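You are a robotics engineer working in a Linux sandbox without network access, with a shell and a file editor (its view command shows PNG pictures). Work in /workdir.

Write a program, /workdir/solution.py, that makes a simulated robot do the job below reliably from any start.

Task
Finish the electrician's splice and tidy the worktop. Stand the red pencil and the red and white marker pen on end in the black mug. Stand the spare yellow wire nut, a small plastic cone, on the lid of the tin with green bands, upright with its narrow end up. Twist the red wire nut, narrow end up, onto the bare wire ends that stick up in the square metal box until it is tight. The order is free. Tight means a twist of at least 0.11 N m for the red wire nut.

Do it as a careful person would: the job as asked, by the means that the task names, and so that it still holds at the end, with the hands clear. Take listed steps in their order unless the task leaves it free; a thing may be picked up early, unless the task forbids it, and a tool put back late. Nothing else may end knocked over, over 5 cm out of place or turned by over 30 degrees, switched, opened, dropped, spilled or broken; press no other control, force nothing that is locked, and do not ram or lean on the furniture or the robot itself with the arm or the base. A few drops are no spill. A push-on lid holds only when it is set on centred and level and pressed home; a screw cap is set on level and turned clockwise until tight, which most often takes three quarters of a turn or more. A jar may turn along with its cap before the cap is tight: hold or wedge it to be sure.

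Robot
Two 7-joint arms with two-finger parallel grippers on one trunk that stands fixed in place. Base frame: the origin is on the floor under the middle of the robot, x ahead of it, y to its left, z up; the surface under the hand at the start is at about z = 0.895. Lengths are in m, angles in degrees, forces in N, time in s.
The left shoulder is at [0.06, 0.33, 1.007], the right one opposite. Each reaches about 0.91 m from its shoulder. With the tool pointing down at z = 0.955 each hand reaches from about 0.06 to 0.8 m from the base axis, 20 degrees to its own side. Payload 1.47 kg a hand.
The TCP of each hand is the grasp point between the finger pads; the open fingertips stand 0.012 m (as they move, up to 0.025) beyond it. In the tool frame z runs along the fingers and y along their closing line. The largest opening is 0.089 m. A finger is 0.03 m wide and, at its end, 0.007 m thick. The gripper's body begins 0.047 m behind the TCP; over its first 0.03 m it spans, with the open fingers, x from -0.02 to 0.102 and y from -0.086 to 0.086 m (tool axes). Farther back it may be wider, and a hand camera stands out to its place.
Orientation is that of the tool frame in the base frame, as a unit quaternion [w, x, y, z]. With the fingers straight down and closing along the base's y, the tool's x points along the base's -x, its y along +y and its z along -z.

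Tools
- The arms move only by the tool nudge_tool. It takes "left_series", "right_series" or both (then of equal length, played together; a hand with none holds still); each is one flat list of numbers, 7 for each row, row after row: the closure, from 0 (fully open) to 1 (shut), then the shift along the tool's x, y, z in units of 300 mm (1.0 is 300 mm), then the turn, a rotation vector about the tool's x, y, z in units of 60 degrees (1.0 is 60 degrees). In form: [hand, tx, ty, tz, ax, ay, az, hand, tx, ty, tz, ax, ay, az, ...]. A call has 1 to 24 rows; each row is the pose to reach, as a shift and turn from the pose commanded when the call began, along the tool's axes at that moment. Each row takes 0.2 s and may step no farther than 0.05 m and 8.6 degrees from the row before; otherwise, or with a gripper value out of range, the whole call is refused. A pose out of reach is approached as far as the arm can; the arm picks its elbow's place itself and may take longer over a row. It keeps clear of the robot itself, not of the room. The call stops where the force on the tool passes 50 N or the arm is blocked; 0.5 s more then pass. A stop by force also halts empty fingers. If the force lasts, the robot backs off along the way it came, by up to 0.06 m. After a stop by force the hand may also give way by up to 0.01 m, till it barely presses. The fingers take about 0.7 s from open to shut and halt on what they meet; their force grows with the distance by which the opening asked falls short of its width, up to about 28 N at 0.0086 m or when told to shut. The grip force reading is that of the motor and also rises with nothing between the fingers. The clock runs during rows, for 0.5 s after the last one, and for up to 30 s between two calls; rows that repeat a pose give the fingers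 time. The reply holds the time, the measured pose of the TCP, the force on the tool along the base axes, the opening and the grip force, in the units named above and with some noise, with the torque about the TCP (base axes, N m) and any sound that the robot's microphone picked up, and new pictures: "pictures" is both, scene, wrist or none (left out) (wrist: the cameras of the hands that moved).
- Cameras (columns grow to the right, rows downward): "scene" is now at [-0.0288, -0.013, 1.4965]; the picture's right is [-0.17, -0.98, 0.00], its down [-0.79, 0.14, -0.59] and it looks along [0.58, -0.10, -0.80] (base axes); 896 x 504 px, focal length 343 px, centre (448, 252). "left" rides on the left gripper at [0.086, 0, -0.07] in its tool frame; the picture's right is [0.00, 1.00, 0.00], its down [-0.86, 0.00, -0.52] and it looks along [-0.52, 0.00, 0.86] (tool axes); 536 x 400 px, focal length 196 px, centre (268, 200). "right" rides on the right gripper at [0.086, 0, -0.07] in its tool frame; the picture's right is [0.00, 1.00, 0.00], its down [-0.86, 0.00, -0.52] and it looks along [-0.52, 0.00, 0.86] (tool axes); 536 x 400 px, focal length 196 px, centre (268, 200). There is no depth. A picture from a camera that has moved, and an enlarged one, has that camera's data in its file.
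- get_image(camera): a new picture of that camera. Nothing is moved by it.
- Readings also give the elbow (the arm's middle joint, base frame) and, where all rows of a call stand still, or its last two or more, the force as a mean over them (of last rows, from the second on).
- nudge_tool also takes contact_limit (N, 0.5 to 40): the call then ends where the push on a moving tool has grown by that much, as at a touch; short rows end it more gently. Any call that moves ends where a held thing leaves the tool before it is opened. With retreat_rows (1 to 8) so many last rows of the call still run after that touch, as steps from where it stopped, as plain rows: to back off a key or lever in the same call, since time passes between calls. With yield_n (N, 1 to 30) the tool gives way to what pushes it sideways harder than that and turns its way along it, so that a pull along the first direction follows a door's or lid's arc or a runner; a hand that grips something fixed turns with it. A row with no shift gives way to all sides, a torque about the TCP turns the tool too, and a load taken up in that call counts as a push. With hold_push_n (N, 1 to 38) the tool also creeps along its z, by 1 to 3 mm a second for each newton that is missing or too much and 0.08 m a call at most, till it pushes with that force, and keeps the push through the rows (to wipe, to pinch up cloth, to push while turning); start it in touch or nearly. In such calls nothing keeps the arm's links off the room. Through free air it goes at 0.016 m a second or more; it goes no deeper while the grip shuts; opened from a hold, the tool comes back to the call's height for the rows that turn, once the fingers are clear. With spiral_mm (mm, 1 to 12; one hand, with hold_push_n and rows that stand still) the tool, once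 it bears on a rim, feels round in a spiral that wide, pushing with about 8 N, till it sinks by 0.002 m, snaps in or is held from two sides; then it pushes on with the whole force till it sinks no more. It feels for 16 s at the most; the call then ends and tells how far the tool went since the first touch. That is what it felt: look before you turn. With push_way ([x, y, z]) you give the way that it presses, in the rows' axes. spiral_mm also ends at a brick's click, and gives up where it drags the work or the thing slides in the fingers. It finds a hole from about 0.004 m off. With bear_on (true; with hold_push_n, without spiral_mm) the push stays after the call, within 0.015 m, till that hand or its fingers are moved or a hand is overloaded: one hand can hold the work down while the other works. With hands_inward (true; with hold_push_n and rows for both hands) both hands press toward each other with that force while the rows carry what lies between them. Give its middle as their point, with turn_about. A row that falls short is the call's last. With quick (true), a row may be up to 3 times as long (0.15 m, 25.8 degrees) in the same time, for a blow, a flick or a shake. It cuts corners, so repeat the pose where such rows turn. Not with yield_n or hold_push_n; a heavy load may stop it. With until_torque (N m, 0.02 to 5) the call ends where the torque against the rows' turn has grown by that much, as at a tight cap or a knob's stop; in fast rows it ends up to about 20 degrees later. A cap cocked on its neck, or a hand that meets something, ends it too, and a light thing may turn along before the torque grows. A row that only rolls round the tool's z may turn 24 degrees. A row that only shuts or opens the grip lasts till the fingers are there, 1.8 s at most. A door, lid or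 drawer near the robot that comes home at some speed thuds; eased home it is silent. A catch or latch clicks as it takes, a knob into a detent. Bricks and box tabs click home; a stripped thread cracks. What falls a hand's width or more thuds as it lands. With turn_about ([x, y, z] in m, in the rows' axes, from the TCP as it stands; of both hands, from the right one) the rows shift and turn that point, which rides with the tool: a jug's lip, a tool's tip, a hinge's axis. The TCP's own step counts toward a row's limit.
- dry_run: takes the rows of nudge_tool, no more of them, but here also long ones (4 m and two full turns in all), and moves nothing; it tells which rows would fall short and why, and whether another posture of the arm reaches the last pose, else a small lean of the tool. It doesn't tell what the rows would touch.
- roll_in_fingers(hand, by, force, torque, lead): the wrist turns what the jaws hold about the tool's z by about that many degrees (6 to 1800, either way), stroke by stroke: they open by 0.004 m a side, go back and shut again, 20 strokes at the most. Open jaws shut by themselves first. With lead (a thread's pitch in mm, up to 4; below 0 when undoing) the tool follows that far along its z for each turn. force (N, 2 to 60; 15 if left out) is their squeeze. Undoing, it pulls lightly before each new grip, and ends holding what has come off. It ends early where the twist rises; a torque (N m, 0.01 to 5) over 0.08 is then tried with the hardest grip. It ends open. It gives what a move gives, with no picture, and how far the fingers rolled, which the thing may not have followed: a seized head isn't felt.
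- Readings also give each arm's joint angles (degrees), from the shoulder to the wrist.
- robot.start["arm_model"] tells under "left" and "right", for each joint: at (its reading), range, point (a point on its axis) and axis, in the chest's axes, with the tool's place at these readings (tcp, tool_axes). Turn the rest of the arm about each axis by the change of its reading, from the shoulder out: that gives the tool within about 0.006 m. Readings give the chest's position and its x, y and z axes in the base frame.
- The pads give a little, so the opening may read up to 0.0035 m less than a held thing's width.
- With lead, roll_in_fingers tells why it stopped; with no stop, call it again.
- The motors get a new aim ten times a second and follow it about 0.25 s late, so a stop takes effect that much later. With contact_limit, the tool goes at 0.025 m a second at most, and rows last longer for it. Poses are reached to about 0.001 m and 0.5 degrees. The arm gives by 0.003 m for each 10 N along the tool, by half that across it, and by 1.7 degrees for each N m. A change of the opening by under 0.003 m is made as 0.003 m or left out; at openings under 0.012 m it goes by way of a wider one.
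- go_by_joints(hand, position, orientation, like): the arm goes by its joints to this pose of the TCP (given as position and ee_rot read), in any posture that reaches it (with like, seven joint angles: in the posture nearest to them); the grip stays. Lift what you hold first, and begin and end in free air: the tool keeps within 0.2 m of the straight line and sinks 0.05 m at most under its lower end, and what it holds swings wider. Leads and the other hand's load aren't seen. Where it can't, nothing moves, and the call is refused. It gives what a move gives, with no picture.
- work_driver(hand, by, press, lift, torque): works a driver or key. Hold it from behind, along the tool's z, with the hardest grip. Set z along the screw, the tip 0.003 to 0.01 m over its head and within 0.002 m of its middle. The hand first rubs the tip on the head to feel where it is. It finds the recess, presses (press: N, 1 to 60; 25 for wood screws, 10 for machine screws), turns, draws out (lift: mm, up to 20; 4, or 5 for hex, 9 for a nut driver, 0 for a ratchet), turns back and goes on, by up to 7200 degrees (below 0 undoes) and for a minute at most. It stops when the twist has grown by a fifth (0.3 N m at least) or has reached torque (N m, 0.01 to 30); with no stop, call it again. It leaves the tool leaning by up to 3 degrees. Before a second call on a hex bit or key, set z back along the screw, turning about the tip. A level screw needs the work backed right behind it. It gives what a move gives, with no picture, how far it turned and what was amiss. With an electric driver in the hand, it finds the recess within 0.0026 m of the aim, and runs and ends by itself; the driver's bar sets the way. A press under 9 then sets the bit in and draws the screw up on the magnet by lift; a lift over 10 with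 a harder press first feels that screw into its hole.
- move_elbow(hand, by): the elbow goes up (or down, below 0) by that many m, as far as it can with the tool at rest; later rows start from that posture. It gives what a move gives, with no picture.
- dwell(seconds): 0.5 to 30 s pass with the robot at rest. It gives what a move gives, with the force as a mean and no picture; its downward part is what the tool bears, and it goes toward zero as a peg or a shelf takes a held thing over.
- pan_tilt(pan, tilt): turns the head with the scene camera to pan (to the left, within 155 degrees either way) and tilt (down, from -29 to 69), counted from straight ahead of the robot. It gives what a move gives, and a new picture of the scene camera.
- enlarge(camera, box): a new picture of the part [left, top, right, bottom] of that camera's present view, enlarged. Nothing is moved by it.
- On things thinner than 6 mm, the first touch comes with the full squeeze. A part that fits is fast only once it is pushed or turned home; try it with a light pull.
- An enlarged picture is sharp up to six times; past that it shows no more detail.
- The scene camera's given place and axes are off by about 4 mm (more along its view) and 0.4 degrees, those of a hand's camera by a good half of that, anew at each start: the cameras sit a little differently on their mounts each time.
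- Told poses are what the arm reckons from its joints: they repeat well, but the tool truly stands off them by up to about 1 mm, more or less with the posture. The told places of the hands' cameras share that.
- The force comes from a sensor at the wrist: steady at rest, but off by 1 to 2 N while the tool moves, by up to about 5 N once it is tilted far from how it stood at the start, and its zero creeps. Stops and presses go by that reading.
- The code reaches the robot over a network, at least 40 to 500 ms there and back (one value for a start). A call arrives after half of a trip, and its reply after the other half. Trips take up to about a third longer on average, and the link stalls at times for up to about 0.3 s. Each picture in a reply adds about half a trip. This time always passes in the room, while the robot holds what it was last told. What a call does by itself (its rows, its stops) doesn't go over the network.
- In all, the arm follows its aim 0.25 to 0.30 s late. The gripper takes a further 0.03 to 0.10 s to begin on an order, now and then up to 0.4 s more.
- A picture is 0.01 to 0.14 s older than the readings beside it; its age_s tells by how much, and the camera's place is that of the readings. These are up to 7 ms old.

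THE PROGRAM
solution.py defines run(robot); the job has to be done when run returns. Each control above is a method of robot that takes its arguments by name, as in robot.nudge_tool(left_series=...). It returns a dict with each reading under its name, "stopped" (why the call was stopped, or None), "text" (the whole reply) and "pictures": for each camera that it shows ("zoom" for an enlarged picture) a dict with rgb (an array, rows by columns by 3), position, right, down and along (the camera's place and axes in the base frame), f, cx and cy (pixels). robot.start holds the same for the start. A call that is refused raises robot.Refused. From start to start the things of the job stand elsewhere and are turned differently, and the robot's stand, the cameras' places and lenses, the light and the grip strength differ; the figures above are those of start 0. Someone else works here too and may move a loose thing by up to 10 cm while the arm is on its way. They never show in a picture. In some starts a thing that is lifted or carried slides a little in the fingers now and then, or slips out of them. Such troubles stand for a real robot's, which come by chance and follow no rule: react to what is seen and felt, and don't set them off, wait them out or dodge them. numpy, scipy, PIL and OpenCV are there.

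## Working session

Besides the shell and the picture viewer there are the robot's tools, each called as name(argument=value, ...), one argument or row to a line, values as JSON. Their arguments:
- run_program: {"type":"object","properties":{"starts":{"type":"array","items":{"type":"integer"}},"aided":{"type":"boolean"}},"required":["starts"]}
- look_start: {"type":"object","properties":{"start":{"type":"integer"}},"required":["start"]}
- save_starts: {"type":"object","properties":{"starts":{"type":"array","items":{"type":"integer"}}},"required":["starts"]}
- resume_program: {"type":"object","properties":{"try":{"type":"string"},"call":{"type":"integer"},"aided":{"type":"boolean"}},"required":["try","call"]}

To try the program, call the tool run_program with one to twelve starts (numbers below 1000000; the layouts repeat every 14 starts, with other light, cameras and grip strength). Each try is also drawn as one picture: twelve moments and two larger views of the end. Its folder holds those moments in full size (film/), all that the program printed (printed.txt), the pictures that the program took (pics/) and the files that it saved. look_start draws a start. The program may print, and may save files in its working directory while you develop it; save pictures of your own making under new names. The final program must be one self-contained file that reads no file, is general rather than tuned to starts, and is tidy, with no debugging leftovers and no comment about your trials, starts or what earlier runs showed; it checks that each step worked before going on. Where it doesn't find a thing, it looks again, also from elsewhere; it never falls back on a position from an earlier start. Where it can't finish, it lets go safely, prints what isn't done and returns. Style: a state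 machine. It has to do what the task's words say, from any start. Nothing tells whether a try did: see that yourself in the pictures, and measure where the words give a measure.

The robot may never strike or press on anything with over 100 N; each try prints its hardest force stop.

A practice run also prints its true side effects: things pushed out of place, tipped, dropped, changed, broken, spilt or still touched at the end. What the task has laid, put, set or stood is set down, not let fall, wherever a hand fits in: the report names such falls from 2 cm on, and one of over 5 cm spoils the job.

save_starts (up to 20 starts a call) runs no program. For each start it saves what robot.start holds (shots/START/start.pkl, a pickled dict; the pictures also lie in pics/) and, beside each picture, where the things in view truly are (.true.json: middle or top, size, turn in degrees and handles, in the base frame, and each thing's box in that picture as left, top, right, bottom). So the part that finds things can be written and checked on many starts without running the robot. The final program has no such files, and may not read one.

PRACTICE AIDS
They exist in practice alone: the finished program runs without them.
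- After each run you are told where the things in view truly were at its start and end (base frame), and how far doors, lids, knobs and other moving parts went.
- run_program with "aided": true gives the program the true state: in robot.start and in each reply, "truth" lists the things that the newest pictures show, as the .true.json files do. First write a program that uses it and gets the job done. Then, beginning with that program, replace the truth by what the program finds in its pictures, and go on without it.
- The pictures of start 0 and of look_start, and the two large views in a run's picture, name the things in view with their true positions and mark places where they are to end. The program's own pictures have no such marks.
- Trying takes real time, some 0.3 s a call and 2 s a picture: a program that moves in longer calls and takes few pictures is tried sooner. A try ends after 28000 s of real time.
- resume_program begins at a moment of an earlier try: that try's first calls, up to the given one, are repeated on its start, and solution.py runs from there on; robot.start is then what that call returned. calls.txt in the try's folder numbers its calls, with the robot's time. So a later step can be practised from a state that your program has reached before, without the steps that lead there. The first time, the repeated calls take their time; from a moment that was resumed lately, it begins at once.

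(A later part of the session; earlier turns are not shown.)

```bash
cd /workdir; ls; ls dev; wc -l dev/p*.py solution.py; cat dev/build.sh; cat dev/p1_geometry.py
```

```text
dev
pics
runs
shots
solution.py
start0
v
aided1.py
base0.py
build.sh
common.py
data.py
kin0.py
mont.py
old
p1_geometry.py
p2_camera.py
p2_vision.py
p3_motion.py
p4_job.py
p5_dev.py
rec.py
t_cls.py
t_col.py
t_dim.py
t_find.py
t_misc.py
t_mug.py
t_plan.py
t_reach.py
t_wrist.py
t_y.py
   296 dev/p1_geometry.py
    75 dev/p2_camera.py
   354 dev/p2_vision.py
   314 dev/p3_motion.py
   534 dev/p4_job.py
    86 dev/p5_dev.py
  1584 solution.py
  3243 total
#!/bin/bash
cd /workdir/dev
if [ "$1" = final ]; then cat p1_geometry.py p2_vision.py p3_motion.py p4_job.py > ../solution.py
else cat p1_geometry.py p2_vision.py p3_motion.py p4_job.py p5_dev.py > ../solution.py; fi
python3 -m py_compile ../solution.py && rm -rf ../__pycache__; python3 -m pyflakes ../solution.py 2>/dev/null | head
"""Twists the red wire nut onto the splice, stands the yellow one on the tin, and the two pens in the mug.

Things are found by fitting their painted shapes to the pictures: roughly with the head camera, then
closely with a hand's camera. The job itself is the state machine Job, at the end of the file.
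Lengths are in metres, angles in degrees, forces in newtons.
"""

import contextlib
import functools
import itertools
from dataclasses import dataclass, field, replace

import cv2
import numpy as np
from scipy.spatial.transform import Rotation

TABLE = 0.895
WORKTOP = np.array([[0.27, -0.66], [0.83, 0.66]])  # the part of the bench that is searched
NUT_HEIGHT, NUT_BASE, NUT_TOP = 0.026, 0.0074, 0.0042
MUG_HEIGHT, MUG_RADIUS, MUG_BORE, MUG_FLOOR = 0.095, 0.039, 0.034, 0.007
TIN_HEIGHT, TIN_RADIUS = 0.120, 0.054
BOX_HEIGHT, BOX_HALF = 0.040, 0.050
WIRE_HEIGHT, WIRE_BARE, WIRE_RADIUS = 0.073, 0.010, 0.0015
SIZES = {  # length along the axis, and radius
    "red nut": (NUT_HEIGHT, NUT_BASE), "yellow nut": (NUT_HEIGHT, NUT_BASE),
    "marker": (0.135, 0.009), "pencil": (0.172, 0.0038), "wire": (WIRE_BARE, WIRE_RADIUS),
    "tin": (2 * TIN_RADIUS, TIN_RADIUS), "mug": (2 * MUG_RADIUS, MUG_RADIUS), "box": (2 * BOX_HALF, BOX_HALF),
}
NUTS, PENS, VESSELS = ("red nut", "yellow nut"), ("marker", "pencil"), ("tin", "mug", "box")
FULL_OPENING, FINGER_HALF = 0.089, 0.015
UP = np.array([0.0, 0.0, 1.0])


class Trouble(Exception):
    """A step did not work out."""


# ----------------------------------------------------------------- geometry

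def unit(v):
    return v / np.linalg.norm(v, axis=-1, keepdims=True)


def wrap(angle):
    return (angle + 180.0) % 360.0 - 180.0


def heading(angle):
    """Level unit vectors for angles counted from the base's x axis."""
    a = np.radians(angle)
    return np.stack([np.cos(a), np.sin(a), np.zeros_like(a)], -1)


def bearing(v):
    return np.degrees(np.arctan2(v[..., 1], v[..., 0]))


def level(v):
    return np.asarray(v) * [1.0, 1.0, 0.0]


def apart(a, b):
    """The distance between points as seen from above."""
    return np.linalg.norm(level(a - b), axis=-1)


def at_height(point, z):
    return level(point) + UP * z


def turn(axis, radians):
    return Rotation.from_rotvec(np.multiply.outer(radians, axis)).as_matrix()


def grid(*axes):
    return np.array(list(itertools.product(*axes)), float)


def on_worktop(points):
    return ((points[..., :2] > WORKTOP[0]) & (points[..., :2] < WORKTOP[1])).all(-1)


@dataclass
class Pose:
    """The place of the TCP and the tool's axes, as columns."""
    position: np.ndarray
    axes: np.ndarray

    @classmethod
    def facing(cls, yaw, tilt=0.0):
        """The pose at the origin with the camera on the side of yaw and the fingers swung toward it by tilt."""
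        side, t = heading(yaw), np.radians(tilt)
        x, z = side * np.cos(t) + UP * np.sin(t), side * np.sin(t) - UP * np.cos(t)
        return cls(np.zeros(3), np.stack([x, np.cross(z, x), z], 1))

    @property
    def yaw(self):
        return float(bearing(self.axes[:, 1])) + 90.0

    @property
    def tilt(self):
        return float(np.degrees(np.arctan2(self.axes[2, 0], -self.axes[2, 2])))

    def shifted(self, shift):
        return Pose(self.position + shift, self.axes)

    def with_point(self, in_tool, in_base):
        """The pose, shifted so that a point of the tool lies on a point of the room."""
        return self.shifted(in_base - self.to_base(in_tool))

    def to_base(self, points):
        return self.position + np.asarray(points) @ self.axes.T

    def to_tool(self, points):
        return (np.asarray(points) - self.position) @ self.axes

    def spin_to(self, other):
        return Rotation.from_matrix(self.axes.T @ other.axes).as_rotvec(degrees=True)


@dataclass
class Thing:
    """A thing in the base frame, and how well it fitted its last picture.

    A pen's or nut's axis runs along it, toward the nut's narrow end. A vessel's centre lies on
    the table, and its axis is level: toward the mug's handle, or along a wall of the box.
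    """
    name: str
    centre: np.ndarray
    axis: np.ndarray = field(default_factory=UP.copy)
    score: float = 0.0

    @property
    def length(self):
        return SIZES[self.name][0]

    @property
    def radius(self):
        return SIZES[self.name][1]

    @property
    def ends(self):
        return self.centre + np.outer([-0.5, 0.5], self.axis) * self.length

    @property
    def upright(self):
        return abs(self.axis[2]) > 0.7

    @property
    def bottom(self):
        """The height of a pen's or nut's lowest point."""
        return self.ends[:, 2].min() - (0.0 if self.upright else self.radius * (1.0 if self.name in PENS else 0.6))

    @property
    def top(self):
        """The middle of a vessel's top."""
        return self.centre + UP * {"tin": TIN_HEIGHT, "mug": MUG_HEIGHT, "box": WIRE_HEIGHT}[self.name]

    def shifted(self, shift):
        return replace(self, centre=self.centre + shift)

    def with_ends(self, first, second):
        axis = unit(second - first)
        return replace(self, centre=(first + second) / 2, axis=axis)

    def distance(self, points):
        """How far points are from the thing's surface; below zero inside."""
        d = points - self.centre
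        along = d @ self.axis
        if self.name not in VESSELS:
            nearest = np.clip(along, -self.length / 2, self.length / 2)[..., None] * self.axis
            return np.linalg.norm(d - nearest, axis=-1) - self.radius
        radial, across, z = np.hypot(d[..., 0], d[..., 1]), d @ np.cross(UP, self.axis), d[..., 2]

        def solid(aside, above):
            return np.minimum(np.maximum(aside, above), 0) + np.hypot(np.maximum(aside, 0), np.maximum(above, 0))

        if self.name == "tin":
            return solid(radial - TIN_RADIUS, z - TIN_HEIGHT)
        if self.name == "mug":
            wall = solid(np.maximum(radial - MUG_RADIUS, MUG_BORE - radial), z - MUG_HEIGHT)
            handle = solid(np.maximum(abs(along - 0.057) - 0.021, abs(across) - 0.009), z - MUG_HEIGHT + 0.005)
            return np.minimum(wall, handle)
        walls = solid(abs(np.maximum(abs(along), abs(across)) - BOX_HALF + 0.002) - 0.002, z - BOX_HEIGHT)
        return np.minimum(walls, solid(radial - 0.005, z - WIRE_HEIGHT))


def finger_reach(opening):
    """How far the fingertips stand beyond the TCP."""
    return float(np.interp(opening, [0, 0.018, 0.027, 0.044, 0.062, FULL_OPENING],
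                           [0.0244, 0.0252, 0.0251, 0.0237, 0.0206, 0.012]))


@functools.lru_cache
def hand_points(opening):
    """Points on the hand in the tool frame: those of the finger ends, and those of the rest."""
    tip, half, xs = finger_reach(opening), opening / 2, [-FINGER_HALF, 0, FINGER_HALF]

    def both(y):
        return [-y, y]

    fingers = np.vstack([grid(xs, both(half) + both(half + 0.007), [tip, tip - 0.009]),
                         grid(xs, both(half + 0.013), [tip - 0.018, tip - 0.03])])
    rest = [grid(xs, both(half + 0.02), [tip - 0.038, tip - 0.05]),
            grid(xs, both(0.04 + 0.4 * opening), [-0.036]),
            grid([-0.02, 0.02], both(0.058 + 0.32 * opening), [-0.047, -0.062, -0.077]),
            grid([-0.022, 0, 0.022], np.linspace(-0.05, 0.05, 7), [-0.047]),
            grid([0.07, 0.086, 0.102], [-0.017, 0, 0.017], [-0.049, -0.07, -0.095]),
            grid([0.05, 0.07], [0], [-0.08, -0.11, -0.14])]
    for z, x in ((-0.065, 0.028), (-0.085, 0.033), (-0.11, 0.038), (-0.14, 0.04)):
        rest += [grid(both(x), np.linspace(-0.045, 0.045, 5), [z]), grid([0], both(0.055), [z])]
    for z in (-0.17, -0.2, -0.23, -0.26):
        rest.append(heading(np.arange(0, 360, 45.0)) * 0.047 + UP * z)
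    return fingers, np.vstack(rest)


class Kinematics:
    """Forward and closed-form inverse kinematics of one arm, from the robot's own model."""

    def __init__(self, model, chest):
        self.at, self.limits = np.array(model["at"]), np.array(model["range"])
        self.points, self.axes = np.array(model["point"]) + chest, unit(np.array(model["axis"]))
        self.tcp, self.tool = np.array(model["tcp"]) + chest, np.array(model["tool_axes"]).T
        tcp, tool, points, axes = self.forward(np.zeros(7))
        self.shoulder, self.tool_zero, self.sense = points[1], np.round(tool), np.round(axes.sum(1))
        self.upper, self.fore, self.hand = np.diff([points[1], points[3], points[4], tcp], axis=0) * [1, 0, 1]

    def forward(self, joints):
        """TCP, tool axes, and a point and the axis of each joint."""
        turns = Rotation.from_rotvec(self.axes * np.radians(joints - self.at)[:, None]).as_matrix()
        rot, shift, points, axes = np.eye(3), np.zeros(3), [], []
        for point, axis, step in zip(self.points, self.axes, turns):
            points.append(rot @ point + shift)
            axes.append(rot @ axis)
            shift, rot = shift + rot @ (point - step @ point), rot @ step
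        return rot @ self.tcp + shift, rot @ self.tool, np.array(points), np.array(axes)

    def shape(self, joints):
        """The tool's pose, and points along the middle of the upper arm, forearm and wrist."""
        tcp, tool, p, _ = self.forward(joints)
        links = np.linspace(p[1], p[2], 6)[2:], np.linspace(p[3], p[4], 8), np.linspace(p[4], p[6], 3)
        return Pose(tcp, tool), np.vstack(links)

    def solutions(self, pose):
        """All postures for a pose, over a sweep of the last joint."""
        y_axis = [0, 1.0, 0]
        q7 = np.radians(np.arange(-168.0, 169.0, 3.0))
        wrist = pose.axes @ self.tool_zero.T @ turn(UP, -q7)
        span = pose.position - wrist @ self.hand - self.shoulder
        upper, fore = np.linalg.norm(self.upper), np.linalg.norm(self.fore)
        bend = ((span ** 2).sum(1) - upper ** 2 - fore ** 2) / (2 * upper * fore)
        q4 = (np.arccos(np.clip(bend, -1, 1)) + np.arctan2(self.upper[0], self.upper[2])
              - np.arctan2(self.fore[0], self.fore[2]))
        elbow = turn(y_axis, q4)
        own_span, own_fore, span = unit(self.upper + elbow @ self.fore), elbow[:, :, 2], unit(span)
        a, b = (wrist[:, :, 0] * span).sum(1), (wrist[:, :, 2] * span).sum(1)
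        cone = (own_span * own_fore).sum(1) / np.hypot(a, b)
        keep = (abs(bend) < 0.9999) & (abs(cone) < 1)
        q7, wrist, span, q4, elbow, own_span, own_fore, a, b, cone = (
            v[keep] for v in (q7, wrist, span, q4, elbow, own_span, own_fore, a, b, cone))

        def frame(u, v):
            normal = unit(np.cross(u, v))
            return np.stack([u, normal, np.cross(u, normal)], 2)

        found = []
        for side in (1, -1):
            t = np.arctan2(a, b) + side * np.arccos(cone)
            forearm = wrist[:, :, 0] * np.sin(t)[:, None] + wrist[:, :, 2] * np.cos(t)[:, None]
            arm = frame(span, forearm) @ frame(own_span, own_fore).transpose(0, 2, 1)
            rest = (arm @ elbow).transpose(0, 2, 1) @ wrist
            q5, q6 = np.arctan2(-rest[:, 0, 1], rest[:, 1, 1]), np.arctan2(-rest[:, 2, 0], rest[:, 2, 2])
            for flip in (1, -1):
                q1 = np.arctan2(flip * arm[:, 1, 2], flip * arm[:, 0, 2])
                q2 = flip * np.arccos(np.clip(arm[:, 2, 2], -1, 1))
                q3 = np.arctan2(flip * arm[:, 2, 1], -flip * arm[:, 2, 0])
                found.append(np.stack([q1, q2, q3, q4, q5, q6, q7], 1))
        joints = np.degrees(np.vstack(found)) * self.sense
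        return joints[((joints > self.limits[:, 0] + 4) & (joints < self.limits[:, 1] - 4)).all(1)]

    def posture(self, pose, near=None):
        """The easiest elbow-up posture for a pose and its strain; None and infinity if out of reach."""
        q = self.solutions(pose)
        q = q[(abs(q[:, 2]) < 60) & (abs(q[:, 4]) < 125) & (q[:, 5] > 12) & (q[:, 3] > 33) & (q[:, 3] < 150)]
        if not len(q):
            return None, np.inf
        strain = ((q[:, 2] / 45) ** 2 + (q[:, 4] / 100) ** 4 + (q[:, 6] / 160) ** 6
                  + np.maximum(0, (58 - q[:, 3]) / 15) ** 2 + np.maximum(0, (35 - q[:, 5]) / 20) ** 2
                  + np.maximum(0, (q[:, 5] - 125) / 20) ** 2)
        if near is not None:
            strain += (((q - near) / 60) ** 2).sum(1)
        return q[np.argmin(strain)], float(strain.min())

    def outward(self, point):
        """The bearing of a point from the shoulder: the tool's yaw there in the middle of the last joint's range."""
        return float(bearing(point - self.shoulder))
```

```bash
cd /workdir; cat dev/p2_vision.py
```

```text
# ------------------------------------------------------------------- vision

RING = heading(np.arange(0, 360, 15.0))
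NUT_RINGS = [(-NUT_HEIGHT / 2, NUT_BASE), (-0.008, NUT_BASE), (NUT_HEIGHT / 2, NUT_TOP)]
PAINT = {  # for each part of a thing: its shade, and its rings as place along the thing and radius
    "red nut": [("red", NUT_RINGS)],
    "yellow nut": [("yellow", NUT_RINGS)],
    "wire": [("copper", [(-WIRE_BARE / 2, WIRE_RADIUS), (WIRE_BARE / 2, WIRE_RADIUS)])],
    "marker": [("red", [(-0.0675, 0.008), (-0.06, 0.008)]), ("pale", [(-0.06, 0.0083), (0.019, 0.0083)]),
               ("red", [(0.021, 0.009), (0.0675, 0.009)])],
    "pencil": [("red", [(-0.0675, 0.0036), (0.0675, 0.0036)])],
    "tin": [("green", [(0.012, TIN_RADIUS), (0.0215, TIN_RADIUS)]), ("pale", [(0.0215, TIN_RADIUS), (0.0835, TIN_RADIUS)]),
            ("green", [(0.0835, TIN_RADIUS), (0.106, TIN_RADIUS)]), ("plain", [(0.106, TIN_RADIUS), (TIN_HEIGHT, TIN_RADIUS)])],
    "mug": [("dark", [(0.002, 0.037), (MUG_HEIGHT - 0.002, MUG_RADIUS)]), ("pale", [(MUG_HEIGHT - 0.001, MUG_RADIUS)]),
            ("plain", [(MUG_HEIGHT, MUG_BORE)])],
}
HANDLE = [(0.04, 0.082), (0.062, 0.08), (0.072, 0.055), (0.06, 0.028), (0.04, 0.02)]  # out from the mug's axis, and up
SURROUND = {  # the shade that must not go on beyond the outline, and how far out that is checked
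    "red nut": ("red", 0.004), "yellow nut": ("yellow", 0.004), "wire": ("copper", 0.0015),
    "marker": ("red", 0.005), "pencil": ("red", 0.004),
    "tin": ("tinny", 0.01), "mug": ("dim", 0.01), "box": ("dim", 0.01),
}
SURE, POSSIBLE = 0.55, 0.3


def ramp(values, zero, one):
    return np.clip((values - zero) / (one - zero), 0, 1)


def shades_of(rgb):
    """For each shade, how much each pixel has it, judged against the colour of the bench's wood."""
    r, g, b = np.log(cv2.GaussianBlur(rgb.astype(np.float32), (0, 0), 0.8) + 6).transpose(2, 0, 1)
    colour = np.stack([r - g, g - b, (r + g + b) / 3], -1)
    sample = colour[::3, ::3].reshape(-1, 3)
    wood = sample[((sample > [0.05, 0.15, 3.9]) & (sample < [0.5, 0.55, 9.0])).all(1)]
    wood = np.median(wood, 0) if len(wood) > 0.1 * len(sample) else np.array([0.21, 0.29, 4.8])
    redder, yellower, lighter = (colour - wood.astype(np.float32)).transpose(2, 0, 1)
    grey = ramp(redder + yellower, -0.12, -0.3) * ramp(redder, -0.55, -0.4)
    dark = ramp(lighter, -0.6, -1.0) * ramp(abs(redder + 0.1) + abs(yellower + 0.1), 0.7, 0.45)
    shades = {
        "red": ramp(redder, 0.25, 0.5) * ramp(yellower, 0.6, 0.3),
        "yellow": ramp(yellower, 0.33, 0.55) * ramp(redder, 0.6, 0.4),
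        "green": ramp(redder, -0.35, -0.6) * ramp(yellower, -0.2, -0.05),
        "copper": ramp(r - g, 0.25, 0.42) * ramp(r - b, 0.4, 0.65) * ramp(g - b, 0.0, 0.1),
        "pale": grey * ramp(lighter, -0.9, -0.5),
        "dark": dark,
        "plain": np.maximum(grey, dark),
    }
    shades["dim"] = shades["plain"] * (1 - 0.65 * ramp(lighter, -0.25, 0.1))
    shades["tinny"] = np.maximum(shades["green"], 0.5 * shades["plain"])
    shades["marked"] = np.maximum.reduce([shades[s] for s in ("red", "yellow", "green", "plain")])
    return shades


def painted_parts(thing):
    """The convex parts of a thing: a shade and corner points for each."""
    axis = UP if thing.name in VESSELS else thing.axis
    out = thing.axis if thing.name in VESSELS else unit(np.cross(axis, UP if abs(axis[2]) < 0.9 else [1.0, 0, 0]))
    frame = np.array([out, np.cross(axis, out), axis])
    if thing.name == "box":
        square = np.vstack([corner * 0.9 + RING * 0.1 for corner in grid([-1, 1], [-1, 1], [0])]) * BOX_HALF
        parts = [("pale", np.vstack([square, square + UP * BOX_HEIGHT])), ("dim", square * 0.94 + UP * BOX_HEIGHT)]
    else:
        parts = [(shade, np.vstack([RING * radius + UP * place for place, radius in rings]))
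                 for shade, rings in PAINT[thing.name]]
    if thing.name == "mug":
        bends = [np.array([x, 0, z]) + grid(*[[-0.004, 0.004]] * 3) for x, z in HANDLE]
        parts = [("dark", np.vstack(pair)) for pair in zip(bends, bends[1:])] + parts
    return [(shade, thing.centre + points @ frame) for shade, points in parts]


def outline(thing):
    return np.vstack([points for _, points in painted_parts(thing)])


class Picture:
    """A picture with the pinhole camera that took it."""

    def __init__(self, rgb, position, axes, focal, centre):
        self.rgb, self.position, self.axes, self.focal, self.centre = rgb, position, axes, focal, centre
        self.size = np.array(rgb.shape[1::-1])
        self.pyramid = []

    @classmethod
    def of(cls, data, offset=0.0):
        return cls(np.asarray(data["rgb"]), np.array(data["position"], float) + offset,
                   unit(np.array([data["right"], data["down"], data["along"]], float)),
                   float(data["f"]), np.array([data["cx"], data["cy"]], float))

    def project(self, points):
        local = (np.asarray(points) - self.position) @ self.axes.T
        return self.centre + self.focal * local[..., :2] / np.maximum(local[..., 2:], 1e-3)

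    def hit(self, pixels, z):
        """Where the rays of pixels meet a level plane."""
        rays = (np.asarray(pixels, float) - self.centre) / self.focal @ self.axes[:2] + self.axes[2]
        return self.position + rays * ((z - self.position[2]) / np.minimum(rays[..., 2:], -1e-6))

    def scale(self, point):
        """Pixels for each metre at a point."""
        return self.focal / max(float((point - self.position) @ self.axes[2]), 1e-3)

    def shows(self, points):
        pixels = self.project(points)
        return ((pixels >= 0) & (pixels < self.size)).all(-1)

    def shade(self, name, halvings=0):
        """The map of a shade, at the picture's size halved so many times."""
        if not self.pyramid:
            self.pyramid.append(shades_of(self.rgb))
        while len(self.pyramid) <= halvings:
            self.pyramid.append({n: cv2.resize(m, None, fx=0.5, fy=0.5, interpolation=cv2.INTER_AREA)
                                 for n, m in self.pyramid[-1].items()})
        return self.pyramid[halvings][name]

    def shade_at(self, name, points):
        """The shade at which points of the room are seen; zero beyond the picture's edge."""
        x, y = np.moveaxis(np.clip(self.project(points), 0, self.size - 1).astype(int), -1, 0)
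        return self.shade(name)[y, x] * self.shows(points)

    def match(self, thing, grain):
        """From 0 to 1: how well the picture shows the thing as it is placed, seen with pixels of about grain."""
        scale = self.scale(thing.centre)
        halvings = int(np.clip(np.log2(grain * scale), 0, 5))
        parts = painted_parts(thing)
        if thing.name not in VESSELS:
            parts.sort(key=lambda part: -np.linalg.norm(part[1].mean(0) - self.position))
        polygons = [self.project(points) / 2 ** halvings - 0.5 for _, points in parts]
        beyond, width = SURROUND[thing.name]
        width, corners = max(2, round(width * scale / 2 ** halvings)), np.vstack(polygons)
        low, high = np.floor(corners.min(0) - width).astype(int), np.ceil(corners.max(0) + width + 1).astype(int)
        first, last = np.maximum(low, 0), np.minimum(high, self.shade(beyond, halvings).shape[::-1])
        if (last <= first).any() or (high - low).max() > 1500:
            return 0.0
        labels = np.zeros((high - low)[::-1], np.uint8)
        for label, polygon in enumerate(polygons, 1):
            cv2.fillConvexPoly(labels, cv2.convexHull(np.round((polygon - low) * 16).astype(np.int32)), label, shift=4)
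        areas = np.bincount(labels.ravel(), minlength=len(parts) + 1)[1:]
        (x0, y0), (x1, y1), (u0, v0), (u1, v1) = first, last, first - low, last - low
        rim = (cv2.dilate(labels, np.ones((2 * width + 1,) * 2, np.uint8)) > 0) & (labels == 0)

        def total(shade, mask):
            return float(self.shade(shade, halvings)[y0:y1, x0:x1][mask[v0:v1, u0:u1]].sum())

        totals = np.array([total(shade, labels == label) for label, (shade, _) in enumerate(parts, 1)])
        inside = (totals / np.sqrt(areas + 1)).sum() / np.sqrt(areas + 1).sum()
        return float(inside * (1 - total(beyond, rim) / rim.sum()))


def fit(picture, thing, freedoms, step, finest):
    """Moves a thing to where it best matches a picture; each freedom shifts its two ends."""
    while True:
        grain = min(step, thing.radius / 2)
        thing, improved = replace(thing, score=picture.match(thing, grain)), True
        while improved:
            improved = False
            for freedom, sign in itertools.product(freedoms(thing), (1, -1)):
                trial = thing.with_ends(*(thing.ends + sign * step * np.array(freedom)))
                trial.score = picture.match(trial, grain)
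                if trial.score > thing.score + 1e-5:
                    thing, improved = trial, True
        if step <= finest:
            return thing
        step /= 2


def sliding(thing):
    """The freedoms of a thing that rests on something level."""
    along = heading(bearing(thing.axis))
    across = np.cross(UP, along)
    turning = [] if thing.upright or thing.name == "tin" else [(across, -across)]
    return [(along, along), (across, across), (along + across,) * 2, (along - across,) * 2, *turning]


def best_fits(picture, guesses, freedoms=sliding, count=3):
    """Fits the most promising of the guesses that lie apart; the best fit comes first."""
    if not guesses:
        return []
    radius, chosen = guesses[0].radius, []
    for guess in sorted(guesses, key=lambda g: -picture.match(g, min(radius / 2, 0.005))):
        if all(abs(guess.ends - other.ends).max() > guess.length / 2 for other in chosen):
            chosen.append(guess)
            if len(chosen) == count:
                break
    step, finest = min(guesses[0].length / 8, 0.008), min(radius / 30 if guesses[0].upright else radius / 8, 0.001)
    return sorted((fit(picture, g, freedoms, step, finest) for g in chosen), key=lambda t: -t.score)


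def blobs(picture, shade, z, least, most):
    """Patches of a shade as points on a level plane, if their area in square metres is within bounds."""
    count, labels, stats, middles = cv2.connectedComponentsWithStats((picture.shade(shade) > 0.5).astype(np.uint8))
    for label in range(1, count):
        x, y, w, h, area = stats[label]
        if least < area / picture.scale(picture.hit(middles[label], z)) ** 2 < most and area > 3:
            rows, columns = np.nonzero(labels[y:y + h, x:x + w] == label)
            yield picture.hit(np.stack([columns + x + 0.5, rows + y + 0.5], 1), z)


def guesses_for(picture, name, floor):
    """Rough placings of a thing on a level floor, wherever the picture has its colour."""
    if name in VESSELS:
        spots = grid(np.arange(*WORKTOP[:, 0], 0.015), np.arange(*WORKTOP[:, 1], 0.015), [floor])
        shape = Thing(name, np.zeros(3), heading(0.0))
        inner = np.vstack([RING[::3] * shape.radius * 0.6 + shape.top * share for share in (0.3, 0.55, 0.9)])
        around = RING * shape.radius * 1.7 + shape.top * 0.4
        filled = picture.shade_at("marked", spots[:, None] + inner).mean(1)
        promise = filled - 0.5 * picture.shade_at("marked", spots[:, None] + around).mean(1)
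        spots = spots[[i for i in np.argsort(-promise)[:400] if filled[i] > 0.5]]
        return [Thing(name, spot, heading(yaw)) for spot in spots for yaw in ((0.0, 30.0, 60.0) if name == "box" else (0.0,))]
    guesses = []
    if name in NUTS:
        for points in blobs(picture, SURROUND[name][0], floor + 0.01, 4e-5, 9e-4):
            middle = points.mean(0)
            guesses.append(Thing(name, at_height(middle, floor + NUT_HEIGHT / 2)))
            guesses += [Thing(name, at_height(middle, floor + 0.0062), unit(heading(yaw) - 0.13 * UP))
                        for yaw in np.arange(0, 360, 30.0)]
    else:
        for points in blobs(picture, "red", floor + SIZES[name][1], 1e-4, 2.5e-3):
            middle = points.mean(0)
            line = np.linalg.eigh(np.cov(points.T))[1][:, 2]
            guesses += [Thing(name, middle + axis * (((points - middle) @ axis).max() - 0.0675), axis)
                        for axis in (line, -line)]
    return [g for g in guesses if on_worktop(g.centre)]


def hidden(eye, points, things):
    """The share of the points that the things hide from an eye."""
    points = np.atleast_2d(points)
    rays = points + unit(eye - points) * np.arange(0.0, 0.2, 0.004)[:, None, None]
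    return float(np.mean(np.any([(t.distance(rays) < 0).any(0) for t in things] + [[False] * len(points)], 0)))


def find(picture, name, others=(), near=None, within=0.13, floor=TABLE):
    """Fits of a thing that stands or lies on a level floor and is no part of the others, best first."""
    others = [t for t in others if t.name != name]

    def free(thing):
        middle = thing.centre + UP * (0.03 if name in VESSELS else 0.0)
        return not hidden(picture.position, middle, [t for t in others if t.name in VESSELS]) and all(
            t.distance(middle) > 0.003 for t in others if name in NUTS and t.name in PENS)

    guesses = [g for g in guesses_for(picture, name, floor) if near is None or apart(g.centre, near) < within]
    found = [t for t in best_fits(picture, guesses, count=6 if near is None else 4) if t.score > POSSIBLE and free(t)]
    if name == "mug":
        found = [best_fits(picture, [replace(m, axis=way) for way in RING], count=1)[0] for m in found]
    for thing in found:
        if name == "box":
            tip = thing.top + grid(*[np.arange(-0.006, 0.007, 0.001)] * 2, [-0.004])
            thing.score *= 0.7 + 0.3 * max(picture.shade_at(shade, tip).max() for shade in ("copper", "red"))
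        if name in NUTS:
            beside = picture.shade_at("marked", thing.centre + np.vstack([RING * 0.019, RING * 0.024])).mean()
            thing.score *= (1 - 0.25 * beside) * (1.0 if thing.upright else 0.87)
    return sorted(found, key=lambda t: -t.score)


def find_upright(picture, name, foot, within):
    """The best fit of a wire end or nut that stands at the height of a point and near it, or None."""
    z, area = foot[2] + SIZES[name][0] / 2, 2 * SIZES[name][0] * SIZES[name][1]
    guesses = [Thing(name, points.mean(0)) for points in blobs(picture, SURROUND[name][0], z, area / 8, area * 4)]
    found = best_fits(picture, [g for g in guesses if apart(g.centre, foot) < within])
    return found[0] if found and found[0].score > POSSIBLE else None


def find_in_mug(picture, name, mug):
    """The best fit of a pen that stands in the mug, or None."""
    length, radius = SIZES[name]
    floor, room = mug.centre + UP * (MUG_FLOOR + radius / 2), MUG_BORE - radius
    guesses = []
    for low, high in itertools.product(np.vstack([RING[::2] * room, np.zeros(3)]), np.vstack([RING * room, np.zeros(3)])):
        axis = unit(mug.top + high - floor - low)
        guesses += [Thing(name, floor + low + axis * length / 2, axis * sign) for sign in (1, -1)]

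    def leaning(pen):
        return [freedom for way in RING[:12:6] for freedom in ((way, 0 * way), (0 * way, way), (way, way))]

    best = best_fits(picture, guesses, leaning, count=2)[0]
    return best if best.score > POSSIBLE and mug_holds(mug, best) else None


def mug_holds(mug, pen):
    return pen.upright and apart(pen.centre, mug.centre) < MUG_RADIUS


def find_in_hand(picture, expected, pose):
    """The fit of a held thing, which may have slid along itself between the pads."""
    return best_fits(picture, [expected], lambda thing: [(thing.axis,) * 2, (pose.axes[:, 1],) * 2])[0]


class Cameras:
    """Takes whole, enlarged and pieced pictures with the head and hand cameras."""

    HEAD_PAN, HEAD_TILT = 0.0, 46.0
    MOST_ZOOM, TILE_ZOOM = 6, 3

    def __init__(self, link, arms):
        self.link, self.arms = link, arms
        self.views = {name: Picture.of(data) for name, data in link.readings["pictures"].items()}
        self.mounts = {side: (self.views[side].axes @ arm.pose.axes, arm.pose.to_tool(self.views[side].position))
                       for side, arm in arms.items()}
        self.head_errors = {}

    @property
    def head_offset(self):
        """The shift that brings what the head camera tells into line with what the hands' cameras tell."""
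        return np.median(list(self.head_errors.values()), 0) if self.head_errors else np.zeros(3)

    def view(self, camera):
        """The camera as it stands now, with old pixels."""
        old = self.views[camera]
        if camera not in self.arms:
            return old
        pose, (axes, position) = self.arms[camera].pose, self.mounts[camera]
        return Picture(old.rgb, pose.to_base(position), axes @ pose.axes.T, old.focal, old.centre)

    def picture(self, camera, data):
        return Picture.of(data, 0.0 if camera in self.arms else self.head_offset)

    def aim_head(self):
        reply = self.link.call("pan_tilt", pan=self.HEAD_PAN, tilt=self.HEAD_TILT)
        self.views["scene"] = Picture.of(reply["pictures"]["scene"])

    def whole(self, camera):
        return self.picture(camera, self.link.call("get_image", camera=camera)["pictures"][camera])

    def enlarged(self, camera, corner, size):
        box = [int(v) for v in (*corner, *(corner + size))]
        return self.picture(camera, self.link.call("enlarge", camera=camera, box=box)["pictures"]["zoom"])

    def close_up(self, camera, points, margin):
        """An enlarged picture that shows the points and a margin around them."""
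        view, points = self.view(camera), np.atleast_2d(points)
        pixels, border = view.project(points), margin * view.scale(points.mean(0))
        low, high = pixels.min(0) - border, pixels.max(0) + border
        share = max(((high - low) / view.size).max(), 1 / self.MOST_ZOOM)
        if share > 0.85:
            return self.whole(camera)
        size = np.round(view.size * share)
        return self.enlarged(camera, np.round(np.clip((low + high - size) / 2, 0, view.size - size)), size)

    def pieced(self, camera, points):
        """One sharp picture of the part of the view that holds the points, pieced from enlarged ones."""
        view, zoom = self.view(camera), self.TILE_ZOOM
        pixels, size = view.project(points), view.size // zoom
        low = np.clip(pixels.min(0), 0, view.size - size).astype(int)
        high = np.clip(pixels.max(0), low + size, view.size).astype(int)
        canvas = np.zeros((*((high - low) * zoom)[::-1], 3), np.uint8)
        counts = np.ceil((high - low) / size).astype(int)
        for corner in grid(*(np.linspace(a, b, n) for a, b, n in zip(low, high - size, counts))).astype(int):
            tile = self.enlarged(camera, corner, size)
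            (x, y), (w, h) = (corner - low) * zoom, size * zoom
            canvas[y:y + h, x:x + w] = cv2.resize(tile.rgb, (int(w), int(h)), interpolation=cv2.INTER_AREA)
        return Picture(canvas, tile.position, tile.axes, view.focal * zoom, (view.centre - low) * zoom)
```

```bash
cd /workdir; cat dev/p3_motion.py
```

```text
# ------------------------------------------------------------------- motion

class Link:
    """Passes calls to the robot and keeps its newest readings."""

    def __init__(self, robot):
        self.robot, self.readings = robot, dict(robot.start)

    def call(self, name, **arguments):
        try:
            reply = getattr(self.robot, name)(**arguments)
        except self.robot.Refused as refusal:
            raise Trouble(f"{name} was refused: {refusal}") from refusal
        self.readings.update(reply)
        return reply


class Arm:
    """One arm: its readings, the grasp of what it holds, and the ways in which the job moves it."""

    ROWS, ROW_SHIFT, ROW_TURN = 24, 0.3, 60.0
    STEP, TURN_STEP = 0.02, 7.0
    STILL = (np.zeros(3), np.zeros(3))

    def __init__(self, link, side):
        self.link, self.side = link, side
        self.model = Kinematics(link.readings["arm_model"][side], np.array(link.readings["chest position"]))
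        self.closure = float(np.clip(1 - self.width / FULL_OPENING, 0, 1))
        self.load = None

    def read(self, name):
        return np.array(self.link.readings[f"{self.side}_{name}"], float)

    @property
    def width(self):
        return float(self.read("width"))

    @property
    def joints(self):
        return self.read("joint angles")

    @property
    def pose(self):
        return Pose(self.read("position"), Rotation.from_quat(np.roll(self.read("ee_rot"), -1)).as_matrix())

    def rows(self, rows, **options):
        """Plays rows of shift and turn along the tool's axes; returns why it stopped, if it did."""
        series = [float(v) for shift, spin in rows
                  for v in (self.closure, *np.divide(shift, self.ROW_SHIFT), *np.divide(spin, self.ROW_TURN))]
        return self.link.call("nudge_tool", **{f"{self.side}_series": series}, **options)["stopped"]

    def head_for(self, goal, step, **options):
        """Goes straight toward a pose, as far as one call takes it; returns why it stopped, if it did."""
        shift, spin = self.pose.to_tool(goal.position), self.pose.spin_to(goal)
        count = int(max(np.linalg.norm(shift) / step, np.linalg.norm(spin) / self.TURN_STEP)) + 1
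        shares = [*np.linspace(0, 1, count + 1)[1:], 1.0][:self.ROWS]
        return self.rows([(shift * s, spin * s) for s in shares], **options)

    def miss(self, goal):
        """How far the tool is off a pose, with a degree counted as two millimetres."""
        return max(np.linalg.norm(self.pose.position - goal.position), 0.002 * np.linalg.norm(self.pose.spin_to(goal)))

    def move(self, goal, within=0.002, step=STEP, **options):
        """Goes straight to a pose and checks that it arrives."""
        for _ in range(4):
            stopped = self.head_for(goal, step, **options)
            if stopped:
                raise Trouble(f"the {self.side} hand was stopped: {stopped}")
            if self.miss(goal) < within:
                return
        if self.miss(goal) > 2 * within + 0.002:
            raise Trouble(f"the {self.side} hand fell short of its place")

    def feel(self, shift, force=2.0, step=0.002):
        """Creeps along a shift until it touches something; tells whether it did."""
        goal = self.pose.shifted(shift)
        for _ in range(int(np.linalg.norm(shift) / step / self.ROWS) + 1):
            if self.head_for(goal, step, contact_limit=force):
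                return True
        return False

    def open_to(self, opening):
        self.closure = float(np.clip(1 - opening / FULL_OPENING, 0, 1))
        self.rows([self.STILL] * 2)

    def swing(self, pose, joints):
        """Goes to a pose by the joints, in the given posture."""
        quaternion = np.roll(Rotation.from_matrix(pose.axes).as_quat(), 1)
        stopped = self.link.call("go_by_joints", hand=self.side, position=pose.position.tolist(),
                                 orientation=quaternion.tolist(), like=joints.tolist())["stopped"]
        if stopped:
            raise Trouble(f"the {self.side} arm was stopped: {stopped}")


# ----------------------------------------------------------------- planning

@dataclass
class Grasp:
    """Where the hand shuts on a thing, and the thing in the tool frame, with its axis toward the end that is to be up."""
    pose: Pose
    opening: float
    held: Thing
    cost: float = 0.0
    seen_at: float = 0.0  # how far along its axis the hand's camera, with its own error, puts the thing from there

    @property
    def name(self):
        return self.held.name

    @property
    def foot(self):
        return self.held.ends[0]

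    def carried(self, pose):
        return Thing(self.name, pose.to_base(self.held.centre), pose.axes @ self.held.axis)

    @property
    def was_upright(self):
        return self.carried(self.pose).upright

    def standing(self, foot, yaw, lean=0.0):
        """The tool pose that stands the thing on a point, leaning away from the hand."""
        tilt = np.degrees(np.arctan2(self.held.axis[0], -self.held.axis[2]))
        return Pose.facing(yaw, tilt - np.sign(tilt) * lean).with_point(self.foot, foot)


def hover(pose, height=0.045):
    return pose.shifted(UP * height)


class Planner:
    """Chooses viewpoints, grasps, places and routes that are in reach and keep clear of the known things."""

    CRUISE = 0.135  # above the table, for whatever travels far
    LINK_RADIUS = 0.055
    EYE, EYE_HEIGHT = np.array([0.086, 0.0, -0.07]), 0.28  # the hand's camera: in the tool frame, above the table
    SWING = np.array([45.0, 45, 45, 45, 60, 60, 100])  # the most that each joint turns in one call
    HOLD = {"marker": 0.052, "pencil": 0.056, "red nut": -0.004, "yellow nut": -0.004}  # from the middle, lying

    def __init__(self, things):
        self.things = things

    def others(self, *names):
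        return [thing for name, thing in self.things.items() if name not in names]

    @staticmethod
    def gap(points, things):
        return np.min([t.distance(points).min(-1) for t in things] + [np.ones(points.shape[:-2])], 0)

    def clearance(self, shapes, opening, things, load=None):
        """For each shape of the arm, the least gap that arm, hand and load leave."""
        fingers, body = (np.array([pose.to_base(points) for pose, _ in shapes]) for points in hand_points(round(opening, 3)))
        links = np.array([points for _, points in shapes])
        gaps = [self.gap(fingers, things), self.gap(body, things), body[..., 2].min(1) - TABLE,
                np.minimum(self.gap(links, things), links[..., 2].min(1) - TABLE) - self.LINK_RADIUS]
        if load:
            shaft = np.linspace(*load.held.ends, 12)
            gaps.append(self.gap(np.array([pose.to_base(shaft) for pose, _ in shapes]), things) - load.held.radius)
        return np.min(gaps, 0)

    def cost(self, arm, poses, opening, things, room=0.025):
        """How strained the arm is and how short of room in the worst of the poses; infinite if one can't be taken."""
        shapes, strains = [], []
        for pose in poses:
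            joints, strain = arm.model.posture(pose)
            if joints is None:
                return np.inf
            shapes.append(arm.model.shape(joints))
            strains.append(strain)
        gap = self.clearance(shapes, opening, things).min()
        return np.inf if gap < 0.001 else max(strains) + 6 * max(0.0, 1 - gap / room) ** 2

    def viewpoint(self, arm, spot, name):
        """The cost and the pose from which the hand's camera best looks down on a spot."""
        blockers, options = [t for t in self.others(name) if t.name in VESSELS], []
        for twist, tilt in itertools.product((0, 45, -45, 90, -90, 135, -135), (15, 0, 30, 45)):
            yaw = arm.model.outward(spot) + twist
            eye = at_height(spot, TABLE) + self.EYE_HEIGHT * (UP - heading(yaw) * np.tan(np.radians(tilt - 15)))
            pose = Pose.facing(yaw, tilt).with_point(self.EYE, eye)
            cost = self.cost(arm, [pose], arm.width, self.others(), 0.04) + ((tilt - 15) / 15) ** 2 + abs(twist) / 200
            if np.isfinite(cost):
                options.append((cost + 10 * hidden(eye, at_height(spot, TABLE + 0.01) + RING[::3] * 0.015, blockers), pose))
        return min(options, key=lambda option: option[0], default=(np.inf, None))

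    def route(self, arm, goal):
        """Postures on a clear way to a pose, each near enough to the one before to be reached in one swing."""
        start, (end, _) = arm.joints, arm.model.posture(goal)
        if end is None:
            raise Trouble(f"the place is out of the {arm.side} hand's reach")
        things = self.others(arm.load.name if arm.load else None)
        lowest = np.vstack([*hand_points(round(arm.width, 3)), *([arm.load.held.ends] if arm.load else [])])

        def raised(joints, height):
            pose = arm.model.shape(joints)[0]
            lift = TABLE + height - pose.to_base(lowest)[:, 2].min()
            inward = unit(level(arm.model.shoulder - pose.position))
            options = [(*arm.model.posture(pose.shifted(UP * lift + inward * pull), joints), pull)
                       for pull in np.arange(0, 0.2, 0.025)] if lift > 0.01 else []
            best = min(options, key=lambda option: max(option[1], 4.0) + option[2], default=[None])[0]
            return [] if best is None else [best]

        def spaced(stops, step):
            return [q for a, b in zip(stops, stops[1:])
                    for q in np.linspace(a, b, int(max(abs(b - a) / step)) + 2)[1:]]

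        def risk(stops):
            shapes = [arm.model.shape(q) for q in [start, *spaced(stops, self.SWING / 14)]]
            gaps = self.clearance(shapes, arm.width, things, arm.load)
            if gaps.min() < min(gaps[0], gaps[-1], 0.006) - 0.002:
                return np.inf
            points = np.array([pose.to_base(lowest) for pose, _ in shapes])
            gone, left = (np.linalg.norm(points - ends, axis=2).max(1) for ends in (points[0], points[-1]))
            wanted = np.minimum(0.035, np.minimum(gaps[0] + 0.15 * gone, gaps[-1] + 0.15 * left))
            aside = np.minimum(apart(points, points[0]), apart(points, points[-1]))
            floor = TABLE + np.clip(2 * aside, 0.005, self.CRUISE)
            return 100 * (wanted - gaps).max() + 30 * max(0.0, (floor - points[..., 2]).max())

        best, best_cost = None, np.inf
        for height in (0.0, *(self.CRUISE + np.arange(0.01, 0.2, 0.04))):
            first, last = raised(start, height), raised(end, height)
            for stops in {len(a) + 2 * len(b): [start, *a, *b, end] for a in ([], first) for b in ([], last)}.values():
                cost = risk(stops) + 0.15 * len(stops) + height
                if cost < best_cost:
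                    best, best_cost = stops, cost
            if best_cost < 0.7 + height:
                break
        if best is None:
            raise Trouble(f"no clear way for the {arm.side} hand")
        return spaced(best, self.SWING)

    @staticmethod
    def grasp(thing, point, yaw, tilt, axis):
        """The grasp that has a point of the thing in the middle of what the pads cover at its height."""
        opening = 2 * thing.radius + 0.022
        depth = point[2] - thing.bottom - (0.005 if thing.upright else 0.0)
        side, t = np.sign(tilt) or 1.0, np.radians(max(abs(tilt), 0.01))
        middle = (min(depth / np.tan(t), 2 * FINGER_HALF / np.cos(t) - depth * np.tan(t)) - depth * np.tan(t)) / 2
        corner = point - side * middle * heading(yaw) - depth * UP
        pose = Pose.facing(yaw, tilt).with_point([-side * FINGER_HALF, 0, finger_reach(opening)], corner)
        return Grasp(pose, opening, Thing(thing.name, pose.to_tool(thing.centre), axis @ pose.axes))

    def grasp_like(self, grasp, thing):
        """The grasp of the same kind for the thing as it is now seen."""
        before = grasp.carried(grasp.pose)
        axis = thing.axis * np.sign(thing.axis @ before.axis)
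        yaw = grasp.pose.yaw + (0.0 if thing.upright else bearing(axis) - bearing(before.axis))
        pose = Pose.facing(yaw, grasp.pose.tilt).with_point(grasp.held.centre, thing.centre)
        return replace(grasp, pose=pose)

    def grasps(self, arm, thing):
        """The possible grasps of a standing nut, or of a lying thing that is to be stood on end, best first."""
        if thing.upright:
            tilts = (0,) if thing.name == "red nut" else (0, 15, 30, -15)
            found = [self.grasp(thing, thing.centre, yaw, tilt, UP) for yaw in range(0, 360, 15) for tilt in tilts]
        else:
            found = [self.grasp(thing, thing.centre + axis * self.HOLD[thing.name], bearing(-axis * np.sign(tilt)), tilt, axis)
                     for axis in ((thing.axis, -thing.axis) if thing.name in PENS else (thing.axis,))
                     for tilt in (-25, -10, 10, 25, 35, 45, 55)]
        things = self.others(thing.name, "tin" if thing.bottom > TABLE + TIN_HEIGHT / 2 else None)
        for grasp in found:
            slant = grasp.pose.tilt / 25 if thing.upright else (grasp.pose.tilt - 40) / 50
            grasp.cost = slant ** 2 + self.cost(arm, [grasp.pose, hover(grasp.pose)], grasp.opening, things)
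        return sorted((g for g in found if np.isfinite(g.cost)), key=lambda g: g.cost)

    def on_tin(self, arm, grasp):
        """The cost and the pose that stands the held nut in the middle of the tin's lid."""
        poses = [grasp.standing(self.things["tin"].top, yaw) for yaw in range(0, 360, 15)]
        things = self.others(grasp.name, "tin")
        return min(((self.cost(arm, [p, hover(p)], grasp.opening, things), p) for p in poses), key=lambda option: option[0])

    def on_wire(self, arm, grasp, stroke):
        """The cost and the first pose of the best clockwise stroke that twists the held nut on the wire."""
        wire, things = self.things["box"].top, self.others(grasp.name, "box")
        yaws = arm.model.outward(wire) + np.arange(140.0, -141.0, -10.0)
        poses = [grasp.standing(wire - UP * 0.01, yaw) for yaw in yaws]
        costs = [self.cost(arm, [p, hover(p)], grasp.opening, things) for p in poses]
        span = int(stroke / 10) + 1
        return min(((max(costs[i:i + span]), poses[i]) for i in range(len(poses) - span + 1)), key=lambda option: option[0])

    def in_mug(self, arm, grasp, step=10, shun=()):
        """The cost and the poses, over the mug and in it, that stand the held pen on its floor."""
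        mug, things = self.things["mug"], self.others(grasp.name)
        inside = [t for t in things if t.name in PENS and mug_holds(mug, t)]
        floor = mug.centre + UP * MUG_FLOOR
        rise = max([mug.top[2]] + [t.ends[:, 2].max() for t in inside]) + 0.025 - floor[2]
        offsets = np.vstack([np.zeros(3), *(RING * r for r in (0.007, 0.013, 0.019))])
        offsets = offsets[[all(apart(floor + o, spot) > 0.012 for spot in shun) for o in offsets]]
        best = (np.inf, None, None)
        for yaw, lean in itertools.product(range(0, 360, step), (0, 10, 16)):
            pose = grasp.standing(floor, yaw, lean)
            axis = grasp.carried(pose).axis
            shafts = (floor - level(axis) * MUG_HEIGHT / 2 + offsets)[:, None] + np.linspace(0, axis * rise / axis[2], 20)
            rooms = self.gap(shafts, [mug, *inside]) - grasp.held.radius
            pose = pose.shifted(shafts[rooms.argmax(), 0] - floor)
            above = pose.shifted(axis * rise / axis[2])
            cost = 150 * max(0.0, 0.014 - rooms.max()) + (pose.tilt / 70) ** 4 + (0.0 if lean or inside else 1.0)
            if cost < best[0]:
                cost += self.cost(arm, [pose, above], grasp.opening, things, 0.018)
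            if cost < best[0]:
                best = (cost, above, pose)
        return best

    def at_rest(self, arm, grasp, spot):
        """The cost and the pose that puts the held thing down on a spot: a pen lying, a nut standing."""
        if grasp.name in PENS:
            poses = [Pose.facing(yaw, grasp.pose.tilt).with_point(grasp.held.centre, spot + UP * grasp.held.radius)
                     for yaw in (0, 180, -20, 20, 160, 200)]
        else:
            poses = [grasp.standing(spot, yaw, 0 if grasp.was_upright else 20) for yaw in range(0, 360, 30)]
        things, tips = self.others(grasp.name), hand_points(round(2 * grasp.held.radius, 3))[0]
        poses = [hover(p, max(0.0, TABLE - p.to_base(tips)[:, 2].min())) for p in poses]
        return min(((self.cost(arm, [p, hover(p)], grasp.opening, things), p) for p in poses), key=lambda option: option[0])
```

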